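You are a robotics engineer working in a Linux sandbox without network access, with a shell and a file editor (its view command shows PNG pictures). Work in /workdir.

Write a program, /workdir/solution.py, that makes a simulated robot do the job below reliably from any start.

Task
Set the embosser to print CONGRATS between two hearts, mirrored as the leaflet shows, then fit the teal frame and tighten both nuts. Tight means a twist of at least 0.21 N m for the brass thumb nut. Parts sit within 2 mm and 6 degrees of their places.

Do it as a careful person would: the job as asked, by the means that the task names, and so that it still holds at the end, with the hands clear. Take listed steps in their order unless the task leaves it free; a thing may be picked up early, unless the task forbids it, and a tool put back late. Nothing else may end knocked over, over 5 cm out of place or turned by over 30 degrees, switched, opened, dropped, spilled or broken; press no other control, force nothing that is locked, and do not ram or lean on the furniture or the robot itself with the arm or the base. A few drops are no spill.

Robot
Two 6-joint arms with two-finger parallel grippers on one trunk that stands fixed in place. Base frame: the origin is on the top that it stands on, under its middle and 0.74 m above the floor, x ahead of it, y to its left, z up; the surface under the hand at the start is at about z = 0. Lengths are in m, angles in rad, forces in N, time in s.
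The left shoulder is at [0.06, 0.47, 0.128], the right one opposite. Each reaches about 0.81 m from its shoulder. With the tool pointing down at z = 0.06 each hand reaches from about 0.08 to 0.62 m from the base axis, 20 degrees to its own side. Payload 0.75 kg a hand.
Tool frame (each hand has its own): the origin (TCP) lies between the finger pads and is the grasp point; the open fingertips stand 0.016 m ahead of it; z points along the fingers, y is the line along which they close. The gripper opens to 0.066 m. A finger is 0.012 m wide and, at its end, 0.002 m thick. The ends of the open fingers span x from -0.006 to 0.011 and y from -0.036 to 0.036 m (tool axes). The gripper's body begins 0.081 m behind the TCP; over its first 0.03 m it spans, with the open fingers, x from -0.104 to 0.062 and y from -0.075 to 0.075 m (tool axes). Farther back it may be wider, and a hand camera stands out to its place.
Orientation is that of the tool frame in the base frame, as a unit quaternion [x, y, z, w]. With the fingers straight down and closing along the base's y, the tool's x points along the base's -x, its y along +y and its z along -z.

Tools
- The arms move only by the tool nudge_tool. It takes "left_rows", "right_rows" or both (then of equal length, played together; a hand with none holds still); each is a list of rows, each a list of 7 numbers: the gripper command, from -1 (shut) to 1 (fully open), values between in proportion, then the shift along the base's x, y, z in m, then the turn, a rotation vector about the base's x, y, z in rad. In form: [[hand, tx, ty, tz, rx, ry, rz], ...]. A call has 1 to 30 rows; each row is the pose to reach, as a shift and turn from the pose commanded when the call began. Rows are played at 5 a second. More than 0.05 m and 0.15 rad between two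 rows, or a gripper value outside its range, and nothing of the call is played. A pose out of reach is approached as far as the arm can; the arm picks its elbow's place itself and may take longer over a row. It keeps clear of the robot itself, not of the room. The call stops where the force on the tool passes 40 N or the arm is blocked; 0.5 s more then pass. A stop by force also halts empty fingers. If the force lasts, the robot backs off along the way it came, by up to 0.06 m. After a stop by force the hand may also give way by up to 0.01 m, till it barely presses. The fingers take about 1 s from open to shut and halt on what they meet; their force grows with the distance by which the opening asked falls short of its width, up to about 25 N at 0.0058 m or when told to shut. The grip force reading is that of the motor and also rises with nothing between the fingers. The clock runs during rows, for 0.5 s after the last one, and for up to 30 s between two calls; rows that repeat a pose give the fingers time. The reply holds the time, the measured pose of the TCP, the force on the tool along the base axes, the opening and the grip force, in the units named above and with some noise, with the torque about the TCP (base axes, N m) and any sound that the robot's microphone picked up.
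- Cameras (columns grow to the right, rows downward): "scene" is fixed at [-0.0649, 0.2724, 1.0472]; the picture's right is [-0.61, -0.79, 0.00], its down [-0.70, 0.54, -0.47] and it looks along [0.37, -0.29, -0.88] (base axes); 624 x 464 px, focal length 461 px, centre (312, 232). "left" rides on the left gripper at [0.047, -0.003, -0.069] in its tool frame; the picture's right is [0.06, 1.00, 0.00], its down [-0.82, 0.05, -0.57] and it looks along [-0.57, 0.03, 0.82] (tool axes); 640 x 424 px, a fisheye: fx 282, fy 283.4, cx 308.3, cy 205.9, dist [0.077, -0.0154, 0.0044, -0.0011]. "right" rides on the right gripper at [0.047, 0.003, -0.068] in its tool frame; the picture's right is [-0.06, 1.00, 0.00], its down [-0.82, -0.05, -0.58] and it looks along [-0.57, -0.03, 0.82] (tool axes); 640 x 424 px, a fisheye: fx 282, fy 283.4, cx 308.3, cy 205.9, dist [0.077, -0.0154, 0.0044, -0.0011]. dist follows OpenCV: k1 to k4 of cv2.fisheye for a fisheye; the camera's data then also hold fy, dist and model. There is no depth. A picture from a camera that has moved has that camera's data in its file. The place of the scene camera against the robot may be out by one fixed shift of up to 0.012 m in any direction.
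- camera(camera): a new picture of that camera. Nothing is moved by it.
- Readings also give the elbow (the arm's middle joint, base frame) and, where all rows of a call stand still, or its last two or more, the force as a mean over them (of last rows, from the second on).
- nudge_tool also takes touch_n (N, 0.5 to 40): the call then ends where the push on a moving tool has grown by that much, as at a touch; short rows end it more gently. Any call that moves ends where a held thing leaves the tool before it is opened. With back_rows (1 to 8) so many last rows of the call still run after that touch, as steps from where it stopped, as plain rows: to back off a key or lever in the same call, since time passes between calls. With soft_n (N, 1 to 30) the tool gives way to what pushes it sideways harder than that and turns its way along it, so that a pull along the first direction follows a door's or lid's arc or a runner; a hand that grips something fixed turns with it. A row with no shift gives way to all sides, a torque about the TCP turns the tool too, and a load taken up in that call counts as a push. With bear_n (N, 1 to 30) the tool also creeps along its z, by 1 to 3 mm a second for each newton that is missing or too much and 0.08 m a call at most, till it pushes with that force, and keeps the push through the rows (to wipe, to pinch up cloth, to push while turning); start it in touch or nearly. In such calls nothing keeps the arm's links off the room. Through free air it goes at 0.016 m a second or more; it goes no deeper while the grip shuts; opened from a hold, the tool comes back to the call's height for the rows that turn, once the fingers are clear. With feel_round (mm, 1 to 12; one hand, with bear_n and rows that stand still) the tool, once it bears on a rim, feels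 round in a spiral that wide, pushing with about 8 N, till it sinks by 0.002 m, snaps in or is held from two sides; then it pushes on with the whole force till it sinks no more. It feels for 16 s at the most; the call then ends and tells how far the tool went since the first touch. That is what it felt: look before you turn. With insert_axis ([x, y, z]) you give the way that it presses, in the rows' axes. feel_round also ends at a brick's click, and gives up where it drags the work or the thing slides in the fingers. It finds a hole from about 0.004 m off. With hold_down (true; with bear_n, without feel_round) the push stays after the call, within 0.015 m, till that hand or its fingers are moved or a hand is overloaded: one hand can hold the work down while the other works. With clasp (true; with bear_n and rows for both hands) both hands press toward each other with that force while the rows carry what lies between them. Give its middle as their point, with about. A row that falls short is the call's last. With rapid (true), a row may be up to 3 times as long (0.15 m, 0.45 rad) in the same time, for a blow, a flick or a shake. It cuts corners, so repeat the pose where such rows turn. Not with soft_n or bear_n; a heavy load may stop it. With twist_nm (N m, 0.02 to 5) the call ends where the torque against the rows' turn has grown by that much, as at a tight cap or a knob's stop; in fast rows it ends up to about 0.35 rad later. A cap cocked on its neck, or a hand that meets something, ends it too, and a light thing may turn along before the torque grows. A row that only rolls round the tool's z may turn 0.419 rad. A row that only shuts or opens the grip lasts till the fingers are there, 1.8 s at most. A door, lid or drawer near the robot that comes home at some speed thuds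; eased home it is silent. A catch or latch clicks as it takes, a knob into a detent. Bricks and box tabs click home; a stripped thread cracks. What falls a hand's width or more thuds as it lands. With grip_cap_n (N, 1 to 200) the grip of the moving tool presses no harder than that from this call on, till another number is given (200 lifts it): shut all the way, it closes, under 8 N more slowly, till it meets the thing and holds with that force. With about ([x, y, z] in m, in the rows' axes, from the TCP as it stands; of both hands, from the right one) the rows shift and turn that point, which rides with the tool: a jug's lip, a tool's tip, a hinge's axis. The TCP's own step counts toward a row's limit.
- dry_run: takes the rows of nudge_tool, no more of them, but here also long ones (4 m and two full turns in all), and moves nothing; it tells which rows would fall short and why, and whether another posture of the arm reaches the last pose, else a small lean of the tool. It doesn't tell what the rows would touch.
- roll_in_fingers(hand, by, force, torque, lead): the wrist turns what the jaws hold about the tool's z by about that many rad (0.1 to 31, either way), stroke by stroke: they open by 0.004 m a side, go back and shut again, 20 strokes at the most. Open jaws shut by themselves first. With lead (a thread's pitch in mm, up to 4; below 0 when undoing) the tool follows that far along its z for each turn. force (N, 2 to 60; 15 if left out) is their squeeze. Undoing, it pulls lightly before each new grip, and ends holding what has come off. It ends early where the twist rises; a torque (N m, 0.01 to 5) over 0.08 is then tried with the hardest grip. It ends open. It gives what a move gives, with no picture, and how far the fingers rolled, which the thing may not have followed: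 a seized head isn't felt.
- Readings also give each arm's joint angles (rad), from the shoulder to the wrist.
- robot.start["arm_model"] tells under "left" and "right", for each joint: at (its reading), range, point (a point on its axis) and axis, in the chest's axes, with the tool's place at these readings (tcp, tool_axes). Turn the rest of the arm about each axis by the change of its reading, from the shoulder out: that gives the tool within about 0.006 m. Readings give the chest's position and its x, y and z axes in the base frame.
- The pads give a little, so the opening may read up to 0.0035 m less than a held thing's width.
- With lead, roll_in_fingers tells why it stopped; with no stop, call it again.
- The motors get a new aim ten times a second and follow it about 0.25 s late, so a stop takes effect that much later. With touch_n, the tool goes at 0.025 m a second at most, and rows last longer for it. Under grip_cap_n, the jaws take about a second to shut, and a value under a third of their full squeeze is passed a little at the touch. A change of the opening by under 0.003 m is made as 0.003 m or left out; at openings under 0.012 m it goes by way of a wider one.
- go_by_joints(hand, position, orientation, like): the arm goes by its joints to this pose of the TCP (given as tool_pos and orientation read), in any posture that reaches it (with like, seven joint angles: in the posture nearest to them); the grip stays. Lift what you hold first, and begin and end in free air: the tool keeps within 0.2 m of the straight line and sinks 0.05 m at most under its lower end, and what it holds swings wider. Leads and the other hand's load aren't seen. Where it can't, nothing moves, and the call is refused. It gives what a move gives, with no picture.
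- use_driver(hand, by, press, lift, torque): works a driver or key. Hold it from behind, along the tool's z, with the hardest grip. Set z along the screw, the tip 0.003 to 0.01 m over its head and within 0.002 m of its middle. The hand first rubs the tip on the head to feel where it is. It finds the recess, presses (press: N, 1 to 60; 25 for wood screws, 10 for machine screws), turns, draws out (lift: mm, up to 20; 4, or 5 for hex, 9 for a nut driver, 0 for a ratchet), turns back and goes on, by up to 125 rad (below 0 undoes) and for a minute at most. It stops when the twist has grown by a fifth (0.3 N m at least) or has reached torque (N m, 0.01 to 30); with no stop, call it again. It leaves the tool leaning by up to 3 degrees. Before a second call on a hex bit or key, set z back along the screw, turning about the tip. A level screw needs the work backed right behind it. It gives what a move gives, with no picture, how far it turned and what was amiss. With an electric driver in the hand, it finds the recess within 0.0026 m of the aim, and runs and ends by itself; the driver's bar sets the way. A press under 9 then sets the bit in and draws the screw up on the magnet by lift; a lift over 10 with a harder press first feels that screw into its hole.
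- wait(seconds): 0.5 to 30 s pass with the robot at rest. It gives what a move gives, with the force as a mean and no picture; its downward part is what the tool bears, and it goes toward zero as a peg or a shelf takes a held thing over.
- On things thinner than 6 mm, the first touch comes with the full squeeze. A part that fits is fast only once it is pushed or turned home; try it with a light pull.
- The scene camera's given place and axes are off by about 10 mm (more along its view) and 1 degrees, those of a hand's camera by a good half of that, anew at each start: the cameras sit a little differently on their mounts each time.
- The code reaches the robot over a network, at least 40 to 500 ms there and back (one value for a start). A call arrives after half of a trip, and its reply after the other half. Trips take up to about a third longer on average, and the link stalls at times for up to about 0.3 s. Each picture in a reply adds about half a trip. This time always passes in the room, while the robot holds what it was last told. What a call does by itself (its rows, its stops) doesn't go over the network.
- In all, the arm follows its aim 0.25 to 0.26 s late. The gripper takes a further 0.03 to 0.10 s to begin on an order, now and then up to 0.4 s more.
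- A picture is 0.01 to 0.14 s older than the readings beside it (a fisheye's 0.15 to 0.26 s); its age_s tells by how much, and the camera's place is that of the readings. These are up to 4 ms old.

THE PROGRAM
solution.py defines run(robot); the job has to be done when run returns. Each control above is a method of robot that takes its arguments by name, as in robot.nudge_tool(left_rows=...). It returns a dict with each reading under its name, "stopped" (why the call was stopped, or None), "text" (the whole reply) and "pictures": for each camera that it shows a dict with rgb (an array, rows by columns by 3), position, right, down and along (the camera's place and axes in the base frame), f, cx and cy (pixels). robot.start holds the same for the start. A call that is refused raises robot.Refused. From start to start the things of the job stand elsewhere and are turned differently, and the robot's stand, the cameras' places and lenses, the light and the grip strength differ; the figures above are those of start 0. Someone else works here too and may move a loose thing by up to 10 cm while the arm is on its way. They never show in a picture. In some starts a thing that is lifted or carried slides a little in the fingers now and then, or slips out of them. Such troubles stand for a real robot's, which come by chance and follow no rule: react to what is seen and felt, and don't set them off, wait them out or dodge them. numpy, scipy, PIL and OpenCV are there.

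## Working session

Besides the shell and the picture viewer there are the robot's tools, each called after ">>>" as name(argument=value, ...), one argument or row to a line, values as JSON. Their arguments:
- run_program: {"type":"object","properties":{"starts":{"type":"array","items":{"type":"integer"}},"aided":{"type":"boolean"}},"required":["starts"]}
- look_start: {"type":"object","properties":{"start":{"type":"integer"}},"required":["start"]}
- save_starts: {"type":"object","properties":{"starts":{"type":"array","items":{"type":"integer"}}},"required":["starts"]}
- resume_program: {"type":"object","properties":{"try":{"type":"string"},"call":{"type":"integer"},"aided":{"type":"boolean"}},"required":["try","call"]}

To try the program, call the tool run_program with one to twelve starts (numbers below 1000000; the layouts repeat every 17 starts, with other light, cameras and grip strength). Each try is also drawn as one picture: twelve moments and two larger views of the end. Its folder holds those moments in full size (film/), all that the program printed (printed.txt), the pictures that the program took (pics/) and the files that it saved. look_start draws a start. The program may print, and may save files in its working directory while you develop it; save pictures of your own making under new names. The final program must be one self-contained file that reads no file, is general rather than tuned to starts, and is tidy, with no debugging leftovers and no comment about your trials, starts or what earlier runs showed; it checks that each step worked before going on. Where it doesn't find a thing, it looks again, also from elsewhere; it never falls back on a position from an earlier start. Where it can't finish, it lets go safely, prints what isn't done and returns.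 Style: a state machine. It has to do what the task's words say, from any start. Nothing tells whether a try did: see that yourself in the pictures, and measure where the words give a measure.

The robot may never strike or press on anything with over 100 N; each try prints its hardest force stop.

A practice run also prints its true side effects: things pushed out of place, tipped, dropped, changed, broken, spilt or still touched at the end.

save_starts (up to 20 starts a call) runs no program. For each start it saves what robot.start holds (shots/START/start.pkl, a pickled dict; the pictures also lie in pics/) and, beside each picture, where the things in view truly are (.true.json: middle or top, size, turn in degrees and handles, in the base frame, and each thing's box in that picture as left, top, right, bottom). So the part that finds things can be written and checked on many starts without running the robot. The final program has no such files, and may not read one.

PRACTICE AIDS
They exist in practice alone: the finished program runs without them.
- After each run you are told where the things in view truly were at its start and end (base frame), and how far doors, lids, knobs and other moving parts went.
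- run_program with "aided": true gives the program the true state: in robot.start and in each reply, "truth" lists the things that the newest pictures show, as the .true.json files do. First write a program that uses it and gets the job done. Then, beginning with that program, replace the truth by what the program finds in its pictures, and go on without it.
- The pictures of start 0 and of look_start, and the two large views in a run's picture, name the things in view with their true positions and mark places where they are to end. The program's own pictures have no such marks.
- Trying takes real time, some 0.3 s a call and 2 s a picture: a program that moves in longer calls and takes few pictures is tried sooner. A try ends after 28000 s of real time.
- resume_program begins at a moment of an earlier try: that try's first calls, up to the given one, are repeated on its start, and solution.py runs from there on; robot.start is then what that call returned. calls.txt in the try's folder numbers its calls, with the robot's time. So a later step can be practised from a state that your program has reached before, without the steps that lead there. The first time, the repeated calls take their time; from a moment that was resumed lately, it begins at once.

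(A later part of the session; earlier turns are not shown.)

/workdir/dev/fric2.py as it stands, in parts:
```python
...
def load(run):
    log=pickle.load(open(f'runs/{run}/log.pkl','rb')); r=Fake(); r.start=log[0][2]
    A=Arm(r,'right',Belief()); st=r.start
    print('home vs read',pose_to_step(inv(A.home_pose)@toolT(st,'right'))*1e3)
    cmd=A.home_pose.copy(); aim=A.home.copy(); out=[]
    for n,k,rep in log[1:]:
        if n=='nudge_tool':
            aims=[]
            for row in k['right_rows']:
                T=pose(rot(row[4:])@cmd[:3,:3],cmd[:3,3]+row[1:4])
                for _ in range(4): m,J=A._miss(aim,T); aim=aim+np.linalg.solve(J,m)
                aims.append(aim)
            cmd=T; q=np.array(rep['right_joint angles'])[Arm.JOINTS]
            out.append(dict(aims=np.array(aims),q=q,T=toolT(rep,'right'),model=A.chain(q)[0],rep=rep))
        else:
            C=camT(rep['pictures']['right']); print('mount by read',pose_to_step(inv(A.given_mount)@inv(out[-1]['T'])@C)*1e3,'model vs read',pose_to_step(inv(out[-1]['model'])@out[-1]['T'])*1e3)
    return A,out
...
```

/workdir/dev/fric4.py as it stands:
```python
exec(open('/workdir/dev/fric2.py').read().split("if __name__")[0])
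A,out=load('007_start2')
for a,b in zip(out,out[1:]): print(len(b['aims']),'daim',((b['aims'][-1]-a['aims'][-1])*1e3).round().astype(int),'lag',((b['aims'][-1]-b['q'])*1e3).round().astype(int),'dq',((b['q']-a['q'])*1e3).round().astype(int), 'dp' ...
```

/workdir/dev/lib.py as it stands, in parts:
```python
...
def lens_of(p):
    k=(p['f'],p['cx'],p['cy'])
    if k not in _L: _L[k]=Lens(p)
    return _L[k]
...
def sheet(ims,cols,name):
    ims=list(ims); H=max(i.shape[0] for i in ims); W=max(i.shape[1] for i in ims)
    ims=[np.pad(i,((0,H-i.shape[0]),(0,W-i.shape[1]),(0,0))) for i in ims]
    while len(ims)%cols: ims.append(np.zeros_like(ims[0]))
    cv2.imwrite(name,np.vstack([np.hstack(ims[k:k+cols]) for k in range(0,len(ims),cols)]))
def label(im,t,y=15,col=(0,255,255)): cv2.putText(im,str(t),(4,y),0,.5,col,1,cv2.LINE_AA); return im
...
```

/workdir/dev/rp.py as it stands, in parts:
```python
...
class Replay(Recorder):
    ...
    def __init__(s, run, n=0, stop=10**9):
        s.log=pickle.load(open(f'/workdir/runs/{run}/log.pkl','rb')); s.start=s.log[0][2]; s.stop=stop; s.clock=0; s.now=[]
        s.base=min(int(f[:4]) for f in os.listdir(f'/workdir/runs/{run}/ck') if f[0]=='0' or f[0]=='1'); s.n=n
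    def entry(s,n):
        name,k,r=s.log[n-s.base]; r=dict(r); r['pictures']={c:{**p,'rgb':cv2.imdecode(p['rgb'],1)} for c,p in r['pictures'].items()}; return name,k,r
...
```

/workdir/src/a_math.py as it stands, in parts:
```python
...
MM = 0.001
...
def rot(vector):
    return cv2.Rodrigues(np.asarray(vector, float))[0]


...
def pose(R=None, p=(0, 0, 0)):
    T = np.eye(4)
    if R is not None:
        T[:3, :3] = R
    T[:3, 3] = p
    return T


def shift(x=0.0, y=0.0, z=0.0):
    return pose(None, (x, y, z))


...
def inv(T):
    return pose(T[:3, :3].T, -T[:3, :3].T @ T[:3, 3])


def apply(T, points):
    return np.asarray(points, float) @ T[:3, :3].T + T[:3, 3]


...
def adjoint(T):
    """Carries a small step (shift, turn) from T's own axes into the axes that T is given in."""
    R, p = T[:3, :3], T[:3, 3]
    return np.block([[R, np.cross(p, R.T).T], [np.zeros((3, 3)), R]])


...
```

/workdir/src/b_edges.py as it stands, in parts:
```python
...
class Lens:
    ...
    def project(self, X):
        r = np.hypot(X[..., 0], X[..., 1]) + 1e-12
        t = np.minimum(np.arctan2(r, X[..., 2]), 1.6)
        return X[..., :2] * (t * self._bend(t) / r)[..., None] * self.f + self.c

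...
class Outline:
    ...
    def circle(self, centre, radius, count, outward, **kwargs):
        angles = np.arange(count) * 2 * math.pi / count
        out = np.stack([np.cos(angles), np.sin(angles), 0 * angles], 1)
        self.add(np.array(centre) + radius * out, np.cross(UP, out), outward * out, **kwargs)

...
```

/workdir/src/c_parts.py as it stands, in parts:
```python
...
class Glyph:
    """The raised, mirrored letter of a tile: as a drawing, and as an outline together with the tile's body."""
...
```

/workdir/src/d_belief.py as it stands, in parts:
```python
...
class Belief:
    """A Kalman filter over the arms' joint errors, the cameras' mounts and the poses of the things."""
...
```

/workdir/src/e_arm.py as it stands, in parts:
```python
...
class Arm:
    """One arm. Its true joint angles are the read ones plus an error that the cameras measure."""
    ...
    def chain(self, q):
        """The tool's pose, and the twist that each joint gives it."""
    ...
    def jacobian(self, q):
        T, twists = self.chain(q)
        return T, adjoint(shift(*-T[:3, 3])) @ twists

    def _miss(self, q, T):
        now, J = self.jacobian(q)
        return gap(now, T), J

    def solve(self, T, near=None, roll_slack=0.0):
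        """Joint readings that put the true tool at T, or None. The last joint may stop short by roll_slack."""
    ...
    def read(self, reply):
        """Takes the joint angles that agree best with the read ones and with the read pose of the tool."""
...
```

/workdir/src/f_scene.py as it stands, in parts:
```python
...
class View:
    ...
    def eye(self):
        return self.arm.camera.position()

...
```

```bash
cd /workdir; cat > dev/t2.py <<'EOF'
import pickle,numpy as np
np.set_printoptions(precision=1,suppress=True,linewidth=200,formatter={'float':lambda x:f'{x:5.1f}'})
out,centre,play,way,J,q0=pickle.load(open('runs/009_start0/rep.pkl','rb'))
print(q0,way,play*1e3); print(J[:3]*1e3)
p0=np.mean([o[3] for o in out],0)
for tag,aims,q,p in out:
    d=aims[-1]-centre-(way*play if tag[0]!='D' else 0)
    print(tag,'d',d*1e3,'q-q0-d',(q-q0-d)*1e3,'p-pred',(np.array(p)-p0-J[:3]@d)*1e3)
EOF
python3 dev/t2.py
```

```text
[  0.9   0.3   1.7   0.0   1.1   2.5] [  1.0   1.0   1.0   1.0   1.0   1.0] [  4.0   8.8   8.0   2.3   1.6   5.5]
[[-333.4 -33.2 -198.8 -140.2 -124.0  -0.0]
 [246.4 -43.4 -260.0 110.9 -156.5  -0.0]
 [  0.0 -414.5 -275.9   6.1  -4.3  -0.0]]
A0 d [  0.0   0.0   0.0  -0.0   0.0  -0.0] q-q0-d [  0.7   1.6   1.0  -3.9   2.3   0.7] p-pred [  0.7   0.5   0.6]
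A0 d [  0.0   0.0   0.0  -0.0   0.0  -0.0] q-q0-d [  0.0  -3.7  11.1  -3.8  -5.8   3.3] p-pred [  0.1  -0.8   0.1]
A0 d [  0.0   0.0   0.0  -0.0   0.0  -0.0] q-q0-d [ -1.3   2.2   1.6  -0.6  -2.2   1.6] p-pred [  1.3   0.9   0.2]
A0 d [  0.0   0.0   0.0  -0.0   0.0  -0.0] q-q0-d [  0.8   4.1   1.3  -1.2   2.6   4.4] p-pred [  0.1   0.6  -0.5]
A0 d [  0.0   0.0   0.0  -0.0   0.0  -0.0] q-q0-d [ -1.1  -0.2   9.6  -3.3  -2.5   4.5] p-pred [  0.1  -1.3  -1.0]
A0 d [  0.0   0.0   0.0  -0.0   0.0  -0.0] q-q0-d [  2.6  -7.5  15.2  -4.9  -5.9   3.4] p-pred [ -1.3  -1.2   0.5]
A1 d [  0.8  -1.4  -2.8  -2.9   1.9   2.5] q-q0-d [  1.9   1.3   7.2  -3.5  -4.9   7.7] p-pred [ -0.1   0.4  -1.0]
A1 d [  0.6   1.4   0.3   2.6   1.9  -3.0] q-q0-d [ -1.2  -1.6   8.1  -0.9  -4.3   2.7] p-pred [  0.3  -0.3  -0.1]
A1 d [  2.1  -2.8   1.4  -1.9   2.2   0.2] q-q0-d [ -2.8   5.6  -3.0  -1.1   5.9   1.0] p-pred [  1.7   0.3   0.1]
A1 d [ -1.2  -0.5  -2.8  -2.3   1.0   0.9] q-q0-d [ -2.6  -0.3   3.9   1.5   1.3  -0.7] p-pred [  0.6  -0.2   0.7]
A1 d [  0.7  -0.7   3.0   2.9   1.1   0.9] q-q0-d [  1.3  -1.4   6.6  -2.9  -2.5   5.5] p-pred [ -0.1   0.2   0.3]
A1 d [  1.1  -0.7  -2.2   1.3   0.2  -1.1] q-q0-d [ -0.4   0.2   3.0  -0.8   3.9  -0.6] p-pred [ -0.0  -0.1   0.6]
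A1 d [ -0.1   2.3   2.6  -0.9   0.4  -1.1] q-q0-d [ -2.5  -1.7   2.3  -1.6   4.0   2.5] p-pred [  1.0  -0.6   1.6]
A1 d [  0.6  -1.0  -0.7   2.3  -1.6   0.7] q-q0-d [ -1.1  -0.9   3.6  -3.6  -0.2   0.8] p-pred [  1.1  -0.1   0.9]
A1 d [ -2.5   2.0   1.7  -1.6   2.3  -2.6] q-q0-d [ -1.6  -0.9   4.4  -3.6   0.1   2.2] p-pred [  1.0  -0.5   0.7]
A1 d [ -1.0  -2.1  -0.3   1.8  -1.6  -2.7] q-q0-d [  1.6  -1.7   6.1  -1.1   0.5   6.1] p-pred [ -0.7   0.2   0.6]
B0 d [  0.0   0.0   0.0  -0.0   0.0  -0.0] q-q0-d [  0.2  -0.3   5.9   2.3  -1.1   1.7] p-pred [ -0.5   0.4   0.1]
B0 d [  0.0   0.0   0.0  -0.0   0.0  -0.0] q-q0-d [ -0.0  -0.5   9.7   0.5   0.8   1.9] p-pred [ -1.2  -1.2  -0.9]
B0 d [  0.0   0.0   0.0  -0.0   0.0  -0.0] q-q0-d [  0.6   3.7   1.6  -1.7  -2.9   4.3] p-pred [  0.9   1.3  -0.4]
B0 d [  0.0   0.0   0.0  -0.0   0.0  -0.0] q-q0-d [ -3.2   4.9  -0.7   0.4   2.3  -1.6] p-pred [  1.6   0.3  -0.3]
B0 d [  0.0   0.0   0.0  -0.0   0.0  -0.0] q-q0-d [ -4.0   1.5   2.8   0.2  -2.1  -3.1] p-pred [  1.8   0.0   0.2]
B0 d [  0.0   0.0   0.0  -0.0   0.0  -0.0] q-q0-d [ -5.3  -3.2   9.0  -1.6   0.4  -2.8] p-pred [  1.2  -2.3   0.4]
B1 d [ -0.6  -1.8  -2.5   0.5  -1.2   1.0] q-q0-d [ -1.9  -4.0   9.4   1.4  -1.1  -3.2] p-pred [ -0.3  -1.0   0.7]
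B1 d [ -1.8   2.7  -0.8  -2.4   0.8   2.6] q-q0-d [  3.7  -1.7   1.6  -4.1   4.6   2.7] p-pred [ -0.6   0.9   1.8]
B1 d [ -0.4   2.7  -0.0  -0.4   0.7   3.0] q-q0-d [  2.3  -5.3   6.3  -6.4  -1.9   4.1] p-pred [  0.2   0.2   2.0]
B1 d [  2.7  -0.2   1.5  -0.0   0.2   1.7] q-q0-d [  0.0  -5.5   8.7  -1.5   0.6   4.7] p-pred [ -0.6  -0.9   1.4]
B1 d [ -0.5   1.4   1.3   2.6  -2.3   1.4] q-q0-d [ -0.7  -7.0  11.1  -1.5  -2.7   0.6] p-pred [ -0.3  -1.0   1.4]
B1 d [  2.6   2.8  -2.9   2.2   2.9   2.7] q-q0-d [ -0.1  -4.3   4.1  -1.1   2.6   1.4] p-pred [  0.1   0.1   2.2]
B1 d [ -2.1   2.8   2.3   1.9  -0.1  -1.6] q-q0-d [ -2.5  -1.8   1.5   0.5   4.8  -1.0] p-pred [  0.8  -0.1   1.9]
B1 d [  1.8   2.5  -1.4   0.2  -0.3   2.6] q-q0-d [  0.5  -4.0   6.5   1.4   0.8   0.1] p-pred [ -0.7   0.1   1.4]
B1 d [ -2.8   1.4   0.7  -2.8   1.3  -2.9] q-q0-d [  1.3   0.0   5.7  -4.2  -2.4   3.8] p-pred [  0.2   0.2  -0.0]
B1 d [  1.5   0.1   2.6  -2.6   2.0  -2.6] q-q0-d [  2.8   0.6   2.0  -3.9   3.4   0.1] p-pred [ -0.3   0.6   0.7]
C0 d [  0.0   0.0   0.0  -0.0   0.0  -0.0] q-q0-d [  1.7  -1.6   5.7  -3.5   0.0   4.0] p-pred [ -0.2   0.1   0.6]
C0 d [  0.0   0.0   0.0  -0.0   0.0  -0.0] q-q0-d [ -0.1  -0.3   6.7  -1.6  -2.9   1.7] p-pred [  0.2  -0.1  -0.2]
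C0 d [  0.0   0.0   0.0  -0.0   0.0  -0.0] q-q0-d [  2.0   4.0   0.7  -3.2   7.3   6.4] p-pred [ -0.4   0.1  -0.3]
C0 d [  0.0   0.0   0.0  -0.0   0.0  -0.0] q-q0-d [ -1.1   1.3   4.2   0.0   0.6   1.0] p-pred [  0.3  -0.1  -0.1]
C0 d [  0.0   0.0   0.0  -0.0   0.0  -0.0] q-q0-d [  2.1   1.7   2.4  -3.9   0.6   3.0] p-pred [  0.2   0.7   0.2]
C0 d [  0.0   0.0   0.0  -0.0   0.0  -0.0] q-q0-d [ -3.1  -0.3   6.4   1.7   0.3  -4.2] p-pred [  0.4  -0.9  -0.1]
C1 d [ -0.9  -0.4   2.8   0.4  -1.4  -1.5] q-q0-d [  0.6  -0.2   6.4  -1.5  -5.0   0.7] p-pred [  0.3   0.5  -0.1]
C1 d [  2.3  -1.6  -2.3  -1.3   0.5   0.3] q-q0-d [ -0.6  -0.5   7.9   3.1  -3.1   3.3] p-pred [ -0.5   0.1  -0.4]
C1 d [  1.9   0.4  -1.3  -0.5   1.9   0.8] q-q0-d [ -0.0   4.0   2.5   0.9   0.3   4.4] p-pred [  0.1   0.7  -0.8]
C1 d [  2.8  -0.8   0.3   0.6   2.1  -2.1] q-q0-d [ -0.7  -2.6   9.8   0.9  -2.9   0.1] p-pred [ -0.5  -0.6  -0.0]
C1 d [ -0.6   2.5  -2.7   1.9  -0.5   2.0] q-q0-d [ -0.9  -1.2   8.2   0.9  -4.4  -0.5] p-pred [  0.0  -0.0  -0.1]
C1 d [ -2.9  -0.8  -2.5   0.9  -1.4   1.2] q-q0-d [  0.1   0.8   6.2   0.6  -1.2  -2.4] p-pred [ -0.3   0.2  -0.4]
C1 d [  2.7  -2.2   2.2  -2.6  -0.7  -0.4] q-q0-d [  0.5   0.0   8.9   2.0   2.7   2.2] p-pred [ -1.6  -1.0  -0.9]
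C1 d [ -0.1   2.9   1.7  -1.1  -1.4   2.2] q-q0-d [ -1.0  -4.2  13.5  -0.2  -3.2   0.7] p-pred [ -1.0  -1.7  -0.3]
C1 d [  2.3   0.1  -0.9   3.0  -1.1  -1.9] q-q0-d [  1.0   0.0   5.4  -1.5   3.9   6.9] p-pred [ -0.8  -0.5   0.1]
C1 d [  2.3   1.9   1.0   2.8   2.6   1.5] q-q0-d [  2.4  -0.6   9.1  -2.0  -2.5   9.4] p-pred [ -1.1  -0.1  -0.6]
D0 d [  0.0   0.0   0.0   0.0   0.0   0.0] q-q0-d [ -1.1   1.7   7.9  -0.1  -5.0   0.9] p-pred [  0.3  -0.2  -1.3]
D0 d [  0.0   0.0   0.0   0.0   0.0   0.0] q-q0-d [  1.9   3.4   5.3  -1.2  -0.2   4.8] p-pred [ -0.7   0.3  -1.3]
D0 d [  0.0   0.0   0.0   0.0   0.0   0.0] q-q0-d [  2.8   1.9   6.9  -0.1  -6.4   4.3] p-pred [ -0.7   1.2  -1.1]
D0 d [  0.0   0.0   0.0   0.0   0.0   0.0] q-q0-d [  2.7   1.8   6.1  -0.2  -5.1   4.3] p-pred [ -0.6   1.2  -0.9]
D0 d [  0.0   0.0   0.0   0.0   0.0   0.0] q-q0-d [  0.1   3.0   1.5  -1.5   0.6   3.5] p-pred [  0.6   0.6  -0.1]
D0 d [  0.0   0.0   0.0   0.0   0.0   0.0] q-q0-d [ -1.2   2.0   4.0  -6.5  -2.9   2.2] p-pred [  1.7  -0.2  -0.4]
D1 d [  2.2  -1.5  -2.2   1.0   1.3  -2.0] q-q0-d [ -0.8   2.1   6.3  -6.2  -4.6  -0.3] p-pred [  1.3  -0.4  -1.1]
D1 d [ -0.6   2.5   0.4   0.5  -1.8   0.2] q-q0-d [  1.2   0.8   1.5  -1.8   1.9  -0.5] p-pred [  0.2   0.9   0.8]
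D1 d [  0.1  -2.5   2.9   0.4  -3.0   1.6] q-q0-d [  0.9   3.6   3.5  -3.8  -2.7   2.0] p-pred [  0.6   0.6  -0.8]
D1 d [  2.9   0.5  -1.1  -1.9   1.0  -1.8] q-q0-d [  2.6  -1.1   5.8  -2.0  -2.9   1.0] p-pred [ -0.5   0.8   0.4]
D1 d [  0.5   0.6   2.8  -2.6  -0.0   1.5] q-q0-d [ -1.9   2.0   8.6  -0.3  -3.0   0.4] p-pred [  0.1  -0.8  -1.7]
D1 d [ -1.9  -0.7  -2.6   1.4  -2.5  -0.6] q-q0-d [ -1.1   0.5   8.8  -6.4  -2.4   2.3] p-pred [  0.7  -1.4  -1.1]
D1 d [  2.2  -0.2   2.5   1.6   2.5  -2.2] q-q0-d [ -3.8   4.1   3.8   0.2  -0.3  -3.2] p-pred [  1.2  -0.6  -1.2]
D1 d [ -2.6  -2.6   2.2   0.8  -0.0  -2.0] q-q0-d [  1.6   3.4   1.6  -0.9   0.2   3.1] p-pred [ -0.0   1.1  -0.3]
D1 d [  1.0  -1.1   1.3  -0.2   0.0   1.7] q-q0-d [ -0.4  -0.7   3.8  -0.7  -1.2   1.3] p-pred [  0.5   0.5   0.8]
D1 d [ -2.4   0.5  -1.8   1.8  -0.1   2.9] q-q0-d [  1.1   4.3  -0.7   0.5   1.0   4.1] p-pred [  0.3   1.7  -0.0]
```

```bash
cd /workdir; cat > dev/t3.py <<'EOF'
exec(open('/workdir/dev/rp.py').read().split("if __name__")[0])
np.set_printoptions(precision=2,suppress=True,linewidth=200,formatter={'float':lambda x:f'{x:6.2f}'})
out,centre,play,way,J,q0=pickle.load(open('runs/009_start0/rep.pkl','rb'))
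log=pickle.load(open('runs/009_start0/log.pkl','rb'))
reps={tuple(r['right_tool_pos']):r for n,k,r in log if n=='nudge_tool'}
r=reps[tuple(out[3][3])]; print(r['text'])
lag=[];tau=[];tm=[]
for tag,aims,q,p in out:
    r=reps[tuple(p)]; lag.append((aims[-1]-q)*1e3); tau.append(J.T@np.r_[r['right_wrist_force'],r['right_torque']])
    tm.append(J.T@np.r_[r.get('right_mean force',r['right_wrist_force']),r['right_torque']])
lag=np.array(lag);tau=np.array(tau);tm=np.array(tm)
for i in range(6):
  for t in (tau,tm):
    a,b=np.polyfit(lag[:,i],t[:,i],1); print(i,'kp',round(a*1e3,1),'zero at',round(-b/a,1),'model',round((centre-q0)[i]*1e3,1),'res mrad',round(np.std(t[:,i]-a*lag[:,i]-b)/abs(a),2),'lag sd',lag[:,i].std().round(2))
for k in list(range(0,8))+list(range(48,56)): print(lag[k],tau[k])
EOF
python3 dev/t3.py
```

```text
clock: 89.5
left_tool_pos: [0.3043, 0.4687, 0.2682]
left_orientation: [0.016, 1.0, 0.006, 0.024]
left_wrist_force: [2.8, -0.7, 1.5]
left_torque: [-0.03, -0.02, 0.07]
left_opening: 0.0661
left_gripper_force: 0.0
left_joint angles: [0.014, -0.401, 0.0, 1.838, -0.01, 1.66, -0.019]
left_elbow: [-0.002, 0.471, 0.427]
right_tool_pos: [0.3057, -0.1375, 0.0715]
right_orientation: [0.728, 0.686, 0.004, -0.017]
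right_wrist_force: [0.5, 0.1, 2.2]
right_torque: [0.06, -0.15, 0.12]
right_opening: 0.04
right_gripper_force: 0.1
right_joint angles: [0.918, 0.278, 0.0, 1.737, 0.037, 1.112, 2.532]
right_elbow: [0.1449, -0.359, 0.3998]
right joints allow a turn about the tool's z of: [0.524, -5.585]
chest position: [0.0001, 0.0, 0.1282]
chest axes: [[1.0, 0.0, 0.0], [0.0, 1.0, 0.0], [0.0, 0.0, 1.0]]
0 kp -29.0 zero at -2.5 model -0.7 res mrad 7.26 lag sd 2.69
0 kp -29.0 zero at -2.5 model -0.7 res mrad 7.26 lag sd 2.69
1 kp -98.2 zero at -12.8 model -11.7 res mrad 3.51 lag sd 5.6
1 kp -98.2 zero at -12.8 model -11.7 res mrad 3.51 lag sd 5.6
2 kp -47.0 zero at -17.4 model -4.1 res mrad 11.66 lag sd 4.63
2 kp -47.0 zero at -17.4 model -4.1 res mrad 11.66 lag sd 4.63
3 kp -18.0 zero at -3.6 model 0.3 res mrad 6.81 lag sd 2.32
3 kp -18.0 zero at -3.6 model 0.3 res mrad 6.81 lag sd 2.32
4 kp -9.6 zero at -19.6 model -5.2 res mrad 29.75 lag sd 2.97
4 kp -9.6 zero at -19.6 model -5.2 res mrad 29.75 lag sd 2.97
5 kp -9.3 zero at -5.3 model 0.4 res mrad 6.08 lag sd 3.6
5 kp -9.3 zero at -5.3 model 0.4 res mrad 6.08 lag sd 3.6
[  2.58  -4.50   2.99   6.48  -5.92   5.15] [  0.26  -1.13  -0.98  -0.02  -0.24  -0.15]
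[  3.28   0.78  -7.10   6.43   2.18   2.55] [ -0.32  -1.29  -1.20  -0.28  -0.16  -0.17]
[  4.62  -5.13   2.38   3.20  -1.44   4.23] [ -0.18  -1.06  -0.91  -0.22  -0.27  -0.13]
[  2.52  -6.97   2.67   3.79  -6.21   1.50] [ -0.02  -1.07  -0.87  -0.17  -0.22  -0.13]
[  4.42  -2.70  -5.60   5.85  -1.16   1.36] [ -0.28  -1.10  -1.03  -0.24  -0.26  -0.10]
[  0.76   4.60 -11.28   7.51   2.29   2.48] [ -0.32  -0.74  -0.93  -0.29  -0.27  -0.13]
[  1.44  -4.25  -3.18   6.11   1.22  -1.84] [ -0.20  -1.11  -0.67  -0.18  -0.07  -0.13]
[  4.48  -1.31  -4.17   3.51   0.67   3.14] [ -0.53  -1.28  -0.86  -0.39  -0.05  -0.15]
[  0.44 -13.34 -11.94   0.46  -0.22  -0.59] [  0.04   0.36  -0.06   0.03  -0.20   0.02]
[ -2.63 -15.03  -9.38   1.48  -5.05  -4.46] [  0.01   0.86   0.35   0.04  -0.26   0.06]
[ -3.50 -13.53 -10.95   0.42   1.15  -3.99] [ -0.02   0.22  -0.94   0.09  -0.67   0.08]
[ -3.34 -13.50 -10.16   0.49  -0.08  -3.95] [  0.12   0.19  -0.28   0.11  -0.33   0.03]
[ -0.75 -14.67  -5.58   1.87  -5.77  -3.18] [ -0.44   0.14   0.11  -0.14   0.06   0.03]
[  0.53 -13.65  -8.02   6.82  -2.34  -1.81] [ -0.29   0.37  -0.13  -0.13  -0.33  -0.02]
[  0.13 -13.72 -10.38   6.54  -0.62   0.67] [ -0.44   0.23  -0.12  -0.21  -0.30  -0.05]
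[ -1.89 -12.43  -5.55   2.12  -7.07   0.89] [  0.17  -0.07  -0.42   0.07  -0.22  -0.02]
```

```bash
cd /workdir; cat > dev/t4.py <<'EOF'
exec(open('/workdir/dev/fric2.py').read().split("if __name__")[0].replace("A.given_mount","A.camera.local"))
import io,contextlib
with contextlib.redirect_stdout(io.StringIO()): A,out=load('007_start2')
np.set_printoptions(precision=2,suppress=True,linewidth=200,formatter={'float':lambda x:f'{x:6.2f}'})
for o in out[2:24]+out[-32:]:
    r=o['rep']; A.read(r); J=A.jacobian(A.q)[1]; tau=J.T@np.r_[r['right_wrist_force'],r['right_torque']]
    print(len(o['aims']),r['clock'],((o['aims'][-1]-A.q)*1e3).round(1),((A.q-out[2]['q'])*1e3).round(1),tau)
print([k for k in r])
EOF
python3 dev/t4.py
```

```text
2 8.8 [ -8.20  -9.70  -4.50  19.40 -18.00 -14.50] [ -0.10  -0.10   0.10   0.10  -0.00   0.40] [ -0.01   0.94   2.15   0.02   1.03  -0.02]
2 9.9 [ -7.40 -10.00  -3.30  21.20 -21.40 -16.00] [ -0.80   0.20  -1.10   5.50   0.40   0.70] [  0.11   0.97   2.06  -0.03   1.04   0.00]
2 10.9 [ -7.80  -9.70  -3.30  14.70 -13.40 -14.60] [ -0.40  -0.00  -1.00  -2.80  -0.50   1.20] [  0.02   0.05  -0.21  -0.02  -0.23  -0.07]
2 11.9 [ -8.30  -9.50  -3.00  23.40 -20.80 -17.20] [  0.00  -0.20  -1.40  -4.70  -3.10   1.60] [ -0.06   0.79   1.10   0.01   0.48  -0.06]
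2 12.9 [ -7.90  -9.90  -2.40  16.10 -15.40  -7.90] [ -0.40   0.20  -2.00  -0.10  -2.80   1.50] [ -0.20  -0.26  -0.25  -0.27  -0.12  -0.13]
2 13.9 [ -7.90  -9.40  -2.50  16.20 -15.60  -8.10] [ -0.30  -0.30  -1.90  -0.30  -7.80   1.60] [ -0.00   0.32   0.08  -0.03  -0.01  -0.05]
2 14.9 [ -8.10  -9.30  -2.30  22.20 -16.40 -14.00] [ -0.10  -0.40  -2.10   1.70   0.20   6.60] [  0.17   0.67   1.06  -0.08   0.35  -0.15]
2 15.9 [ -8.50  -9.30  -1.80  12.60 -15.70 -15.40] [  0.20  -0.40  -2.60  -0.10  -0.10   7.00] [ -0.29   0.53   0.10  -0.06  -0.19   0.02]
2 16.9 [ -8.50  -9.20  -1.70  19.80 -17.90 -17.00] [  0.20  -0.60  -2.60  -0.10   0.00   7.00] [ -0.12   0.65   1.55   0.06   0.72  -0.01]
2 17.8 [ -8.40  -9.60  -1.50  18.90 -18.60 -16.20] [  0.10  -0.10  -2.90   5.20  -4.40   7.00] [  0.16   0.45   0.35   0.05   0.12   0.05]
2 18.8 [ -8.20  -8.90  -2.20  22.40 -12.90 -21.00] [ -0.10  -0.80  -2.20   2.80   0.90   6.50] [  0.00  -0.12  -0.90   0.15  -0.70   0.11]
2 19.8 [ -8.10  -8.90  -2.30  19.90 -13.60 -22.80] [ -0.20  -0.90  -2.10   3.20   0.90   5.30] [  0.06   0.29  -0.10   0.17  -0.28   0.11]
2 20.8 [ -8.20  -9.30  -1.60  18.30 -19.40 -15.00] [ -0.10  -0.50  -2.80   8.60  -4.20   0.60] [  0.23   0.32   0.18   0.07   0.06   0.09]
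2 21.8 [ -8.50  -9.20  -1.10  15.60 -15.30  -7.10] [  0.20  -0.50  -3.20  -3.70   0.10  -0.20] [ -0.29   0.23  -0.19  -0.09  -0.33  -0.07]
2 22.8 [ -8.50  -9.20  -1.10  20.30 -11.10 -18.60] [  0.20  -0.50  -3.20  -4.90  -2.60  -0.10] [ -0.00  -0.70  -2.24   0.15  -1.18   0.15]
2 23.8 [ -8.60  -9.20  -1.10  19.00 -18.70 -16.90] [  0.30  -0.60  -3.30  -4.90  -1.30  -0.00] [ -0.10   0.13   0.42   0.13   0.17   0.14]
2 24.8 [ -8.60  -9.00  -1.00  17.40 -20.00 -15.40] [  0.30  -0.80  -3.40  -5.80  -1.80   0.10] [ -0.40   0.15   0.70  -0.12   0.47  -0.01]
2 25.8 [ -8.80  -8.70  -0.70  23.00 -14.40 -15.80] [  0.60  -1.00  -3.70   0.20  -1.20   0.70] [  0.02  -0.15  -0.67  -0.09  -0.35  -0.03]
2 26.7 [ -8.30  -8.60  -0.80  16.20 -14.20 -17.60] [  0.10  -1.10  -3.50   0.80  -3.20  -1.30] [ -0.41  -0.52  -1.01  -0.01  -0.40   0.12]
2 27.7 [ -8.50  -8.50  -0.80  12.90 -18.90  -8.10] [  0.20  -1.20  -3.60  -0.20  -3.00  -1.80] [  0.03   0.44   0.19   0.13  -0.10   0.05]
2 28.7 [ -8.40  -8.00  -1.30  18.50 -12.20 -12.90] [  0.10  -1.80  -3.00  -0.30  -3.20  -1.80] [ -0.12   0.05  -1.34  -0.06  -0.89  -0.05]
5 30.5 [ -8.40  -8.00  -1.30  17.60 -15.60 -14.40] [  0.10  -1.80  -3.00  -0.30  -3.20  -1.80] [ -0.34   0.40  -0.26  -0.13  -0.36  -0.05]
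1 132.3 [-12.30  -6.10  -1.10  19.10 -18.80 -13.40] [ -2.70  -3.60  -3.30   1.90   2.30   0.90] [  0.13   0.41   1.21  -0.05   0.58  -0.05]
1 133.1 [-12.20  -6.20  -1.00  20.70 -17.20 -11.90] [ -2.80  -3.60  -3.40   1.80   2.20   0.80] [  0.26   0.40   1.29   0.06   0.66  -0.05]
1 133.9 [-11.70  -5.90  -0.70  22.20 -15.90  -9.60] [ -3.30  -3.80  -3.60   1.80   2.40   0.00] [  0.43   0.30   0.00   0.01  -0.17  -0.13]
1 134.6 [-11.80  -5.90  -0.70  23.90 -14.40  -8.70] [ -3.20  -3.80  -3.60   1.60   2.40   0.70] [  0.08  -0.13  -0.45  -0.11  -0.32  -0.09]
1 135.4 [-11.90  -6.10  -1.00  22.80 -16.00  -8.20] [ -3.10  -3.70  -3.40   4.20   5.50   1.60] [  0.28   0.04   0.59  -0.08   0.33  -0.15]
1 136.2 [-11.90  -6.10  -1.00  24.30 -14.50  -6.70] [ -3.10  -3.70  -3.40   4.20   5.50   1.60] [  0.03   0.34   0.12  -0.12  -0.15  -0.13]
1 137.0 [-11.50  -6.00  -0.90  24.30 -16.40 -14.20] [ -3.50  -3.80  -3.50   5.70   8.80  10.70] [  0.35  -0.12   0.62   0.05   0.43  -0.09]
1 137.8 [-11.40  -5.90  -0.70  25.90 -14.90 -12.60] [ -3.60  -3.80  -3.70   5.60   8.90  10.60] [  0.11   0.23   0.64  -0.11   0.29  -0.14]
1 138.6 [-11.00  -6.30   0.00  26.40 -14.00 -10.90] [ -4.00  -3.40  -4.40   6.60   9.40  10.30] [  0.10   0.54   0.87  -0.07   0.28  -0.13]
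1 139.4 [-11.20  -6.80   0.40  18.90 -17.20 -11.40] [ -3.80  -2.90  -4.80  15.60  14.20  12.40] [  0.21   0.21   0.74   0.03   0.36  -0.02]
1 140.2 [-10.60  -6.80   0.40  20.10 -15.70  -9.60] [ -4.40  -2.90  -4.80  15.90  14.20  12.10] [  0.04   0.27   0.96  -0.07   0.46  -0.03]
1 140.9 [-10.60  -6.70   0.50  21.60 -14.30  -8.10] [ -4.40  -3.10  -4.90  15.90  14.30  12.10] [  0.37   0.31   1.09   0.10   0.57  -0.05]
1 141.7 [-10.50  -6.90   0.30  21.00 -18.20  -6.30] [ -4.50  -2.80  -4.70  18.00  19.70  11.80] [  0.19   0.94   2.30  -0.04   1.08  -0.10]
1 142.5 [-10.30  -6.80   0.50  22.60 -16.80  -4.70] [ -4.70  -2.90  -4.90  17.90  19.70  11.70] [ -0.01  -0.06   0.81  -0.15   0.58  -0.15]
1 143.3 [-10.20  -6.80   0.50  24.00 -15.30  -5.60] [ -4.70  -2.90  -4.90  18.00  19.70  14.00] [  0.44   0.09   0.46   0.07   0.25  -0.10]
1 144.1 [-10.50  -7.10   1.40  24.40 -19.50 -12.30] [ -4.40  -2.70  -5.80  19.10  25.50  22.20] [ -0.01   0.47   1.92  -0.12   1.06  -0.08]
1 144.9 [-10.10  -7.40   2.10  18.80 -20.80 -14.40] [ -4.90  -2.40  -6.50  23.20  25.30  22.80] [  0.29   0.40   0.91   0.11   0.53   0.08]
1 145.7 [-10.00  -7.30   1.90  17.40 -22.40 -15.80] [ -5.00  -2.50  -6.30  23.10  25.30  22.80] [  0.57   0.36   0.83   0.24   0.53   0.05]
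1 146.5 [-10.20  -7.10   1.30  17.90 -18.90 -17.60] [ -4.80  -2.70  -5.60  21.10  20.40  23.10] [ -0.04  -0.19  -0.47   0.06  -0.16   0.02]
1 147.3 [-10.20  -7.10   1.30  16.40 -20.40 -19.10] [ -4.80  -2.70  -5.60  21.10  20.40  23.10] [ -0.29   0.38   0.52  -0.02   0.22   0.09]
1 148.1 [-10.50  -7.20   2.00  16.60 -17.60 -16.80] [ -4.50  -2.60  -6.40  19.40  16.10  19.30] [  0.23  -0.28  -0.55   0.26  -0.21   0.13]
1 148.9 [-10.50  -6.90   1.30  15.10 -18.50 -18.30] [ -4.50  -2.80  -5.60  19.40  15.40  19.30] [  0.22   0.19  -0.21   0.24  -0.16   0.14]
1 149.7 [-10.40  -7.30   2.20  13.80 -20.60 -17.40] [ -4.50  -2.50  -6.50  19.20  16.00  16.90] [  0.49  -0.13   0.68   0.35   0.61   0.13]
1 150.4 [-10.10  -7.20   1.40  14.10 -17.60 -13.70] [ -4.90  -2.60  -5.70  17.40  11.60  11.70] [  0.44   0.06  -0.27   0.37  -0.17   0.14]
1 151.2 [ -9.70  -7.00   1.10  12.40 -18.40 -13.90] [ -5.30  -2.70  -5.40  17.60  10.80  10.40] [  0.07  -0.22  -0.71   0.13  -0.33   0.07]
1 152.0 [ -9.60  -6.90   0.90  11.00 -19.90 -15.40] [ -5.40  -2.80  -5.30  17.50  10.90  10.30] [ -0.05  -0.17  -0.60   0.08  -0.28   0.10]
1 152.8 [ -9.60  -7.30   1.40  19.70 -14.10 -16.80] [ -5.40  -2.50  -5.80   7.30   3.60  10.30] [  0.23  -0.27  -0.85   0.23  -0.42   0.10]
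1 153.6 [ -9.60  -7.40   1.40  18.20 -15.50 -18.30] [ -5.40  -2.30  -5.70   7.30   3.50  10.30] [  0.17   0.36  -0.05   0.24  -0.25   0.12]
1 154.4 [ -9.60  -7.10   1.20  16.70 -17.20 -19.80] [ -5.40  -2.70  -5.50   7.30   3.70  10.30] [ -0.16   0.64   1.02   0.03   0.32   0.08]
1 155.2 [ -9.50  -7.10   1.20  15.10 -18.70 -19.50] [ -5.40  -2.70  -5.50   7.40   3.70   8.50] [  0.26   0.18   0.62   0.28   0.43   0.12]
1 155.9 [-10.10  -7.10   1.50  15.70 -16.30 -18.00] [ -4.90  -2.60  -5.80   5.30  -0.20   5.40] [  0.19  -0.05  -0.61   0.19  -0.35   0.10]
1 156.7 [ -9.70  -7.00   1.30  13.90 -17.20 -18.20] [ -5.20  -2.70  -5.70   5.60  -0.80   4.10] [ -0.01  -0.11  -0.77   0.14  -0.41   0.13]
['stopped', 'text', 'clock', 'left_tool_pos', 'left_orientation', 'left_wrist_force', 'left_torque', 'left_opening', 'left_gripper_force', 'left_joint angles', 'left_elbow', 'right_tool_pos', 'right_orientation', 'right_wrist_force', 'right_torque', 'right_opening', 'right_gripper_force', 'right_joint angles', 'right_elbow', "right joints allow a turn about the tool's z of", 'chest position', 'chest axes', 'pictures']
```

```bash
cd /workdir; cat > dev/t5.py <<'EOF'
exec(open('/workdir/dev/lib.py').read())
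class Fake: pass
np.set_printoptions(precision=1,suppress=True,linewidth=200,formatter={'float':lambda x:f'{x:6.1f}'})
def data(run,h):
    log=pickle.load(open(f'runs/{run}/log.pkl','rb')); r=Fake(); r.start=log[0][2]
    A=Arm(r,h,Belief()); cmd=A.home_pose.copy(); aim=A.home.copy(); out=[]
    for n,k,rep in log[1:]:
        if n=='nudge_tool' and h+'_rows' in k:
            aims=[aim]
            for row in k[h+'_rows']:
                T=pose(rot(row[4:])@cmd[:3,:3],cmd[:3,3]+row[1:4])
                for _ in range(4): m,J=A._miss(aim,T); aim=aim+np.linalg.solve(J,m)
                aims.append(aim)
            cmd=T; q0=A.q; A.read(rep)
            if rep['stopped']: break
            aims=np.array(aims); way=np.zeros(6)
            for i in range(6):
                far=np.flatnonzero(np.abs(aims[:,i]-aims[-1,i])>.022)
                if len(far):
                    seg=aims[far[-1]:,i]; w=np.sign(aims[-1,i]-seg[0])
                    if (w*(seg-seg[-1])).max()<.001: way[i]=w
            if k[h+'_rows'][-1]==k[h+'_rows'][-2:][0] and A.chain(A.q)[0][2,3]>.03: out.append((A.q.copy(),aims[-1]-A.q,way,A.opening))
    return A,out
def levers(A,q):
    T,tw=A.chain(q); J=adjoint(shift(*-T[:3,3]))@tw
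    Jg=adjoint(shift(*-apply(T,[0,0,-.12])))@tw
    return T,J,Jg
for run,h in (('008_start0','right'),('008_start0','left'),('008_start2','right'),('008_start2','left'),('006_start2','right'),('006_start5','right')):
  A,out=data(run,h)
  for mode in (0,1):
    HH=np.zeros((30,30)); b=np.zeros(30); R=[]
    for q,lag,way,op in out:
        T,J,Jg=levers(A,q); Ji=np.linalg.inv(J); m=way!=0
        H=np.zeros((6,30)); H[:,:3]=Ji[:,:3]; H[:,3:6]=Ji[:,3:]@T[:3,:3]; H[:,6:12]=np.diag(way)
        H[:,12:18]=np.diag(Jg[2] if mode else J[2])
        if mode: H[1,18]=J[2,1]-J[2,2]; H[1,19]=J[2,2]-J[2,4]; H[2,20]=J[2,2]-J[2,4]; H[1,13]=Jg[2,4]; H[2,14]=Jg[2,4]
        N=Ji[:,:3]@Ji[:,:3].T*.0007**2+np.eye(6)*.0015**2
        if m.any(): W=np.linalg.inv(N[m][:,m]); HH+=H[m].T@W@H[m]; b+=H[m].T@W@lag[m]; R.append((H,lag,m,W))
    x=np.linalg.solve(HH+np.diag(1/np.r_[[.01]*3,[.03]*3,[.02]*6,[.05]*18]**2),b)
    res=np.array([np.where(m,lag-H@x,np.nan) for H,lag,m,W in R])
    chi=sum((lag-H@x)[m]@W@(lag-H@x)[m] for H,lag,m,W in R)/sum(m.sum() for _,_,m,_ in R)
    print(run,h,len(R),'c',x[:6]*1e3,'play',x[6:12]*1e3,'sag',x[12:21]*1e3,'\n    res',np.nanstd(res,0)*1e3,'chi',round(chi,2))
  print(A.robot.start[h+'_orientation'],A.robot.start[h+'_tool_pos'])
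EOF
python3 dev/t5.py
```

```text
008_start0 right 17 c [   1.0    0.4   -5.2    3.3   18.4    0.0] play [   5.1    9.8    7.9    2.2    2.1    6.7] sag [   0.0   43.5   25.8   -7.9   -1.3    0.0    0.0    0.0    0.0] 
    res [   2.1    3.8    2.7    2.0    2.3    3.6] chi 1.23
008_start0 right 17 c [   0.3    0.2   -5.1    3.3   18.2   -0.2] play [   4.7   10.8    7.8    2.2    1.8    6.4] sag [   0.0  -12.4    0.6   -2.8   10.8    0.0   65.0   28.1   32.7] 
    res [   1.7    3.4    3.3    2.1    2.7    3.4] chi 1.03
[-0.001, 1.0, -0.003, -0.009] [0.3516, -0.4025, 0.2999]
008_start0 left 14 c [   1.3    0.1   -6.6   -1.7   19.9    0.6] play [   4.7   11.3    8.6    0.5    2.6    4.9] sag [   0.0   46.4   24.3   55.6   42.8    0.1    0.0    0.0    0.0] 
    res [   1.8    3.2    3.5    2.3    2.8    3.6] chi 1.24
008_start0 left 14 c [   0.7    0.6   -6.1   -1.1   18.7    1.2] play [   4.3   12.3    8.4    1.1    2.5    4.6] sag [   0.0   15.2   24.4   59.7   57.9    0.0   71.0   21.5   34.5] 
    res [   1.2    2.5    2.8    2.3    2.7    3.0] chi 0.95
[0.004, 1.0, 0.001, -0.01] [0.3966, 0.4694, 0.2927]
008_start2 right 64 c [   1.8    1.2   -6.7   14.7   11.1   -0.5] play [   4.5   13.9   11.6    0.8    3.1    5.0] sag [   0.0   38.6   34.5   -0.3   24.8    0.0    0.0    0.0    0.0] 
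    res [   2.3   11.5    5.7    3.1    4.4    3.5] chi 6.64
008_start2 right 64 c [   1.2    0.9   -6.3   14.9   10.8   -0.5] play [   4.3   13.7   11.6    0.7    3.1    4.9] sag [   0.0  462.8   44.8    3.9   -0.0   -0.1   55.6   35.0   39.0] 
    res [   1.9   10.5    5.4    3.1    4.1    3.2] chi 5.65
[-0.002, 1.0, -0.008, -0.006] [0.2687, -0.231, 0.3239]
008_start2 left 58 c [   1.3   -1.5  -12.4  -21.6   14.6    0.1] play [   5.0   12.8    6.9    2.4    1.2    4.2] sag [   0.0   45.8   16.2   21.1   28.5   -0.0    0.0    0.0    0.0] 
    res [   2.2    4.5    5.1    1.5    4.2    3.0] chi 1.17
008_start2 left 58 c [   0.9   -1.1  -12.1  -21.7   14.2    0.3] play [   4.8   13.5    6.1    2.5    1.1    4.1] sag [   0.0   68.1   43.6   27.2   29.0   -0.1   78.2   14.3   25.6] 
    res [   2.0    3.3    5.0    1.5    4.2    3.0] chi 0.92
[0.003, 1.0, 0.009, -0.005] [0.3509, 0.0259, 0.2106]
006_start2 right 92 c [   1.0    0.7   -5.6   13.0   13.4   -0.2] play [   4.2    8.6    8.6    2.8    1.2    6.5] sag [   0.0   39.0   33.9    5.8   44.9   -0.0    0.0    0.0    0.0] 
    res [   2.1    3.0    2.9    2.6    3.0    3.4] chi 1.44
006_start2 right 92 c [   0.8    0.6   -5.6   13.1   13.1   -0.3] play [   4.2    8.6    8.6    2.8    1.5    6.4] sag [   0.0   -7.7   27.7    8.8   50.0    0.0   41.2   35.4   36.0] 
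    res [   2.1    2.9    3.0    2.6    3.0    3.3] chi 1.44
[-0.002, 1.0, -0.008, -0.006] [0.2687, -0.231, 0.3239]
006_start5 right 92 c [   0.9    0.1   -5.3    7.6   15.7   -0.1] play [   4.4    8.8    6.6    2.9    1.7    5.5] sag [   0.0   46.1   24.0   39.0  -27.2    0.0    0.0    0.0    0.0] 
    res [   2.4    3.5    4.6    2.0    4.0    3.1] chi 1.53
006_start5 right 92 c [  -0.2   -0.7   -5.2    8.0   14.7   -0.4] play [   4.3    8.9    6.7    2.9    1.6    5.5] sag [   0.0    9.3  -11.1   51.3   -0.1    0.0   64.7   25.8   40.2] 
    res [   2.4    3.3    4.5    2.0    3.9    3.3] chi 1.46
[-0.003, 1.0, -0.004, -0.009] [0.3307, -0.3497, 0.2782]
```

```bash
cd /workdir; cat > dev/t6.py <<'EOF'
exec(open('/workdir/dev/rp.py').read().split("if __name__")[0])
run='009_start0'; R=Replay(run); shots=pickle.load(open(f'runs/{run}/shots.pkl','rb'))
ims=[]
for n,kind,T,side in shots:
    pic=R.entry(n)[2]['pictures'][side]; lens=lens_of(pic); S=12
    if kind=='nut': continue
    g=(np.arange(30*S)-15*S+.5)/S*MM; P=np.stack([*np.meshgrid(-g,-g),np.full((len(g),)*2,.026)],-1)
    uv=lens.project(apply(T,P)).astype(np.float32); im=cv2.remap(np.ascontiguousarray(pic['rgb'][:,:,::-1]),uv[...,0],uv[...,1],cv2.INTER_CUBIC)
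    G=Glyph(kind); rows=G.outline.rows; pts=rows[(rows[:,2]>.024)][:,:3]
    eye=inv(T)[:3,3]; pts=eye+(pts-eye)*((.026-eye[2])/(pts[:,2:]-eye[2]))
    for p in pts: cv2.circle(im,(int(round((-p[0]/MM+15)*S*16)),int(round((-p[1]/MM+15)*S*16))),16,(0,255,0),-1,cv2.LINE_AA,4)
    ims.append(label(im,f"{(eye*1e3).round()}"))
sheet(ims,4,'dev/a.png')
EOF
python3 dev/t6.py
```

```text
Traceback (most recent call last):
  File "/workdir/dev/t6.py", line 2, in <module>
    run='009_start0'; R=Replay(run); shots=pickle.load(open(f'runs/{run}/shots.pkl','rb'))
                        ~~~~~~^^^^^
  File "<string>", line 7, in __init__
ValueError: min() iterable argument is empty
```

View /workdir/dev/a.png

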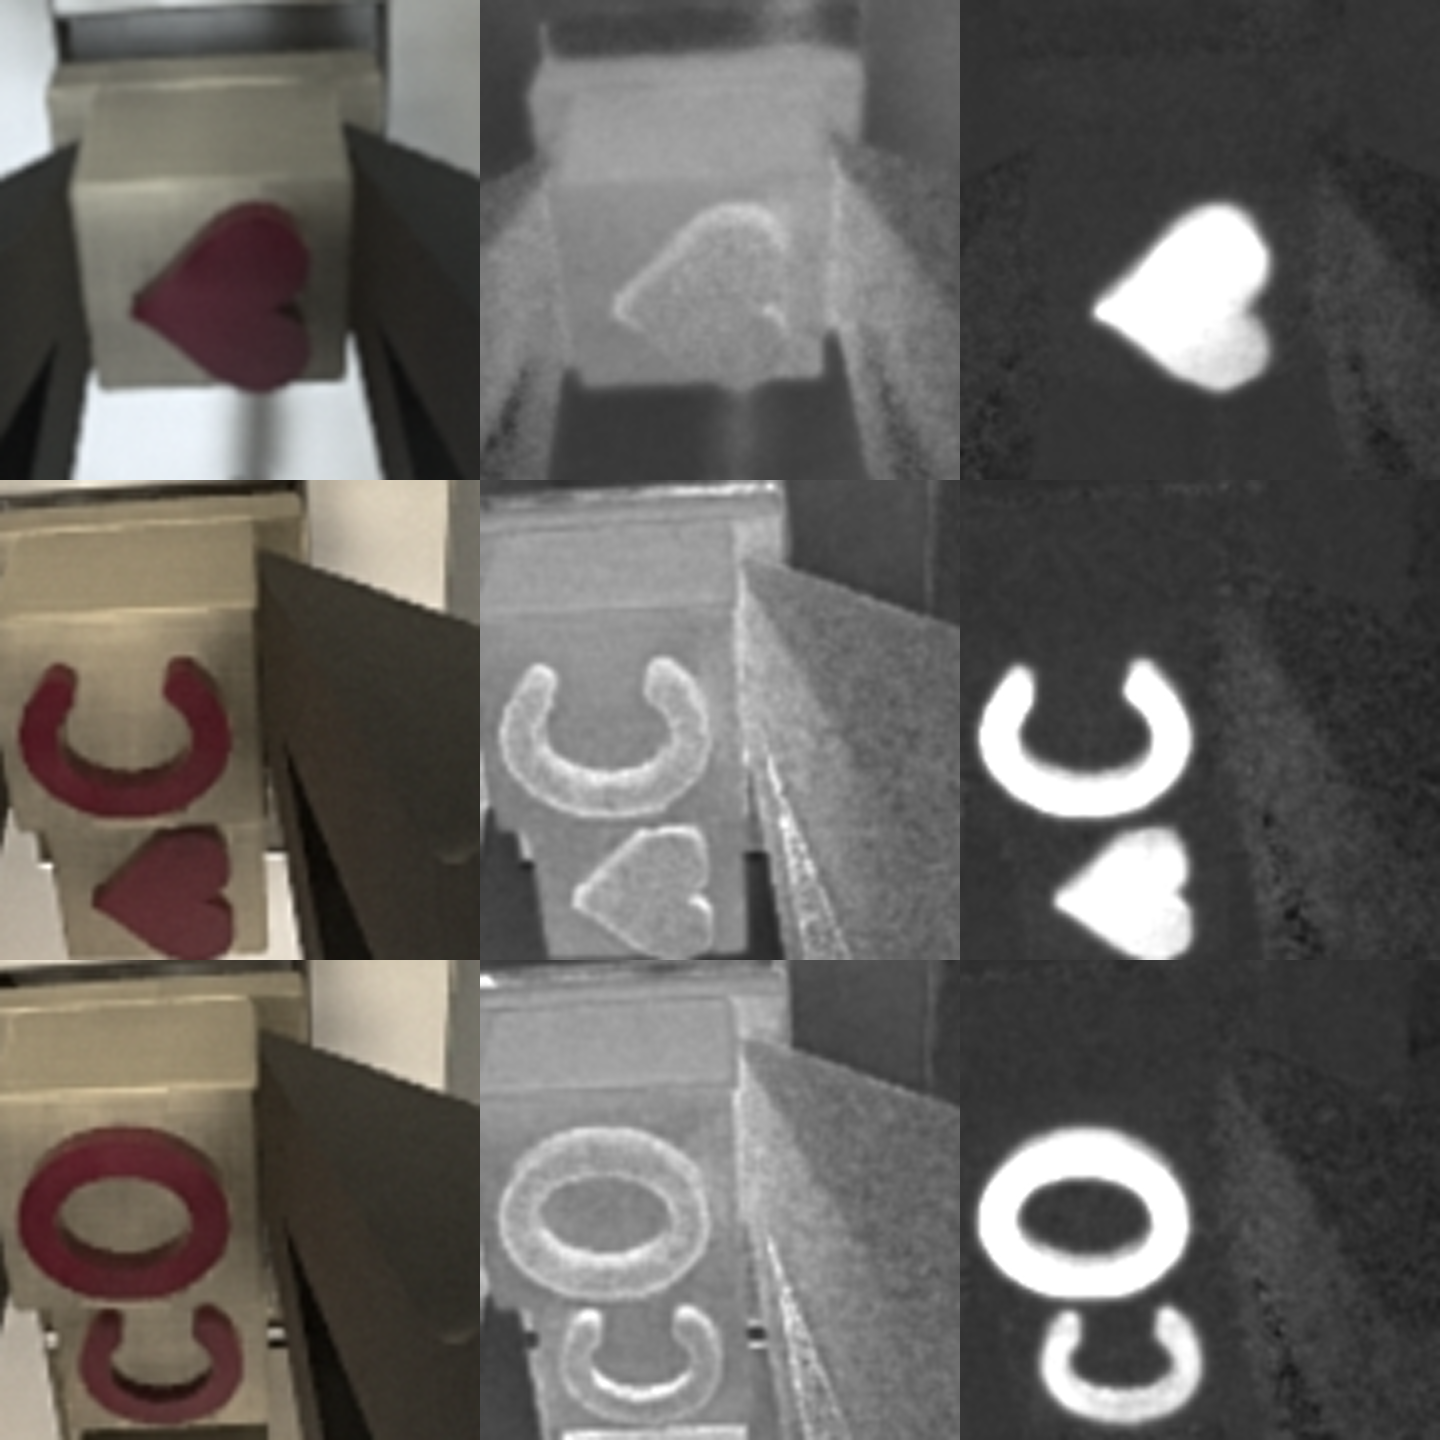

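```bash
cd /workdir; sed -i "s|s.base=min(int(f\[:4\]) for f in os.listdir(f'/workdir/runs/{run}/ck') if f\[0\]=='0' or f\[0\]=='1'); s.n=n|m=re.findall(r'^RESUME *= *\\\\(.*, *(\\\\d+)\\\\)',open(f'/workdir/runs/{run}/solution.py').read(),re.M); s.base=int(m[-1]) if m else 0; s.n=n|" dev/rp.py; sed -i '1s/^/import re\n/' dev/rp.py; grep -n "s.base=" dev/rp.py; rm dev/a.png; python3 dev/t6.py; ls dev/a.png
```

```text
8:        m=re.findall(r'^RESUME *= *\(.*, *(\d+)\)',open(f'/workdir/runs/{run}/solution.py').read(),re.M); s.base=int(m[-1]) if m else 0; s.n=n
dev/a.png
```

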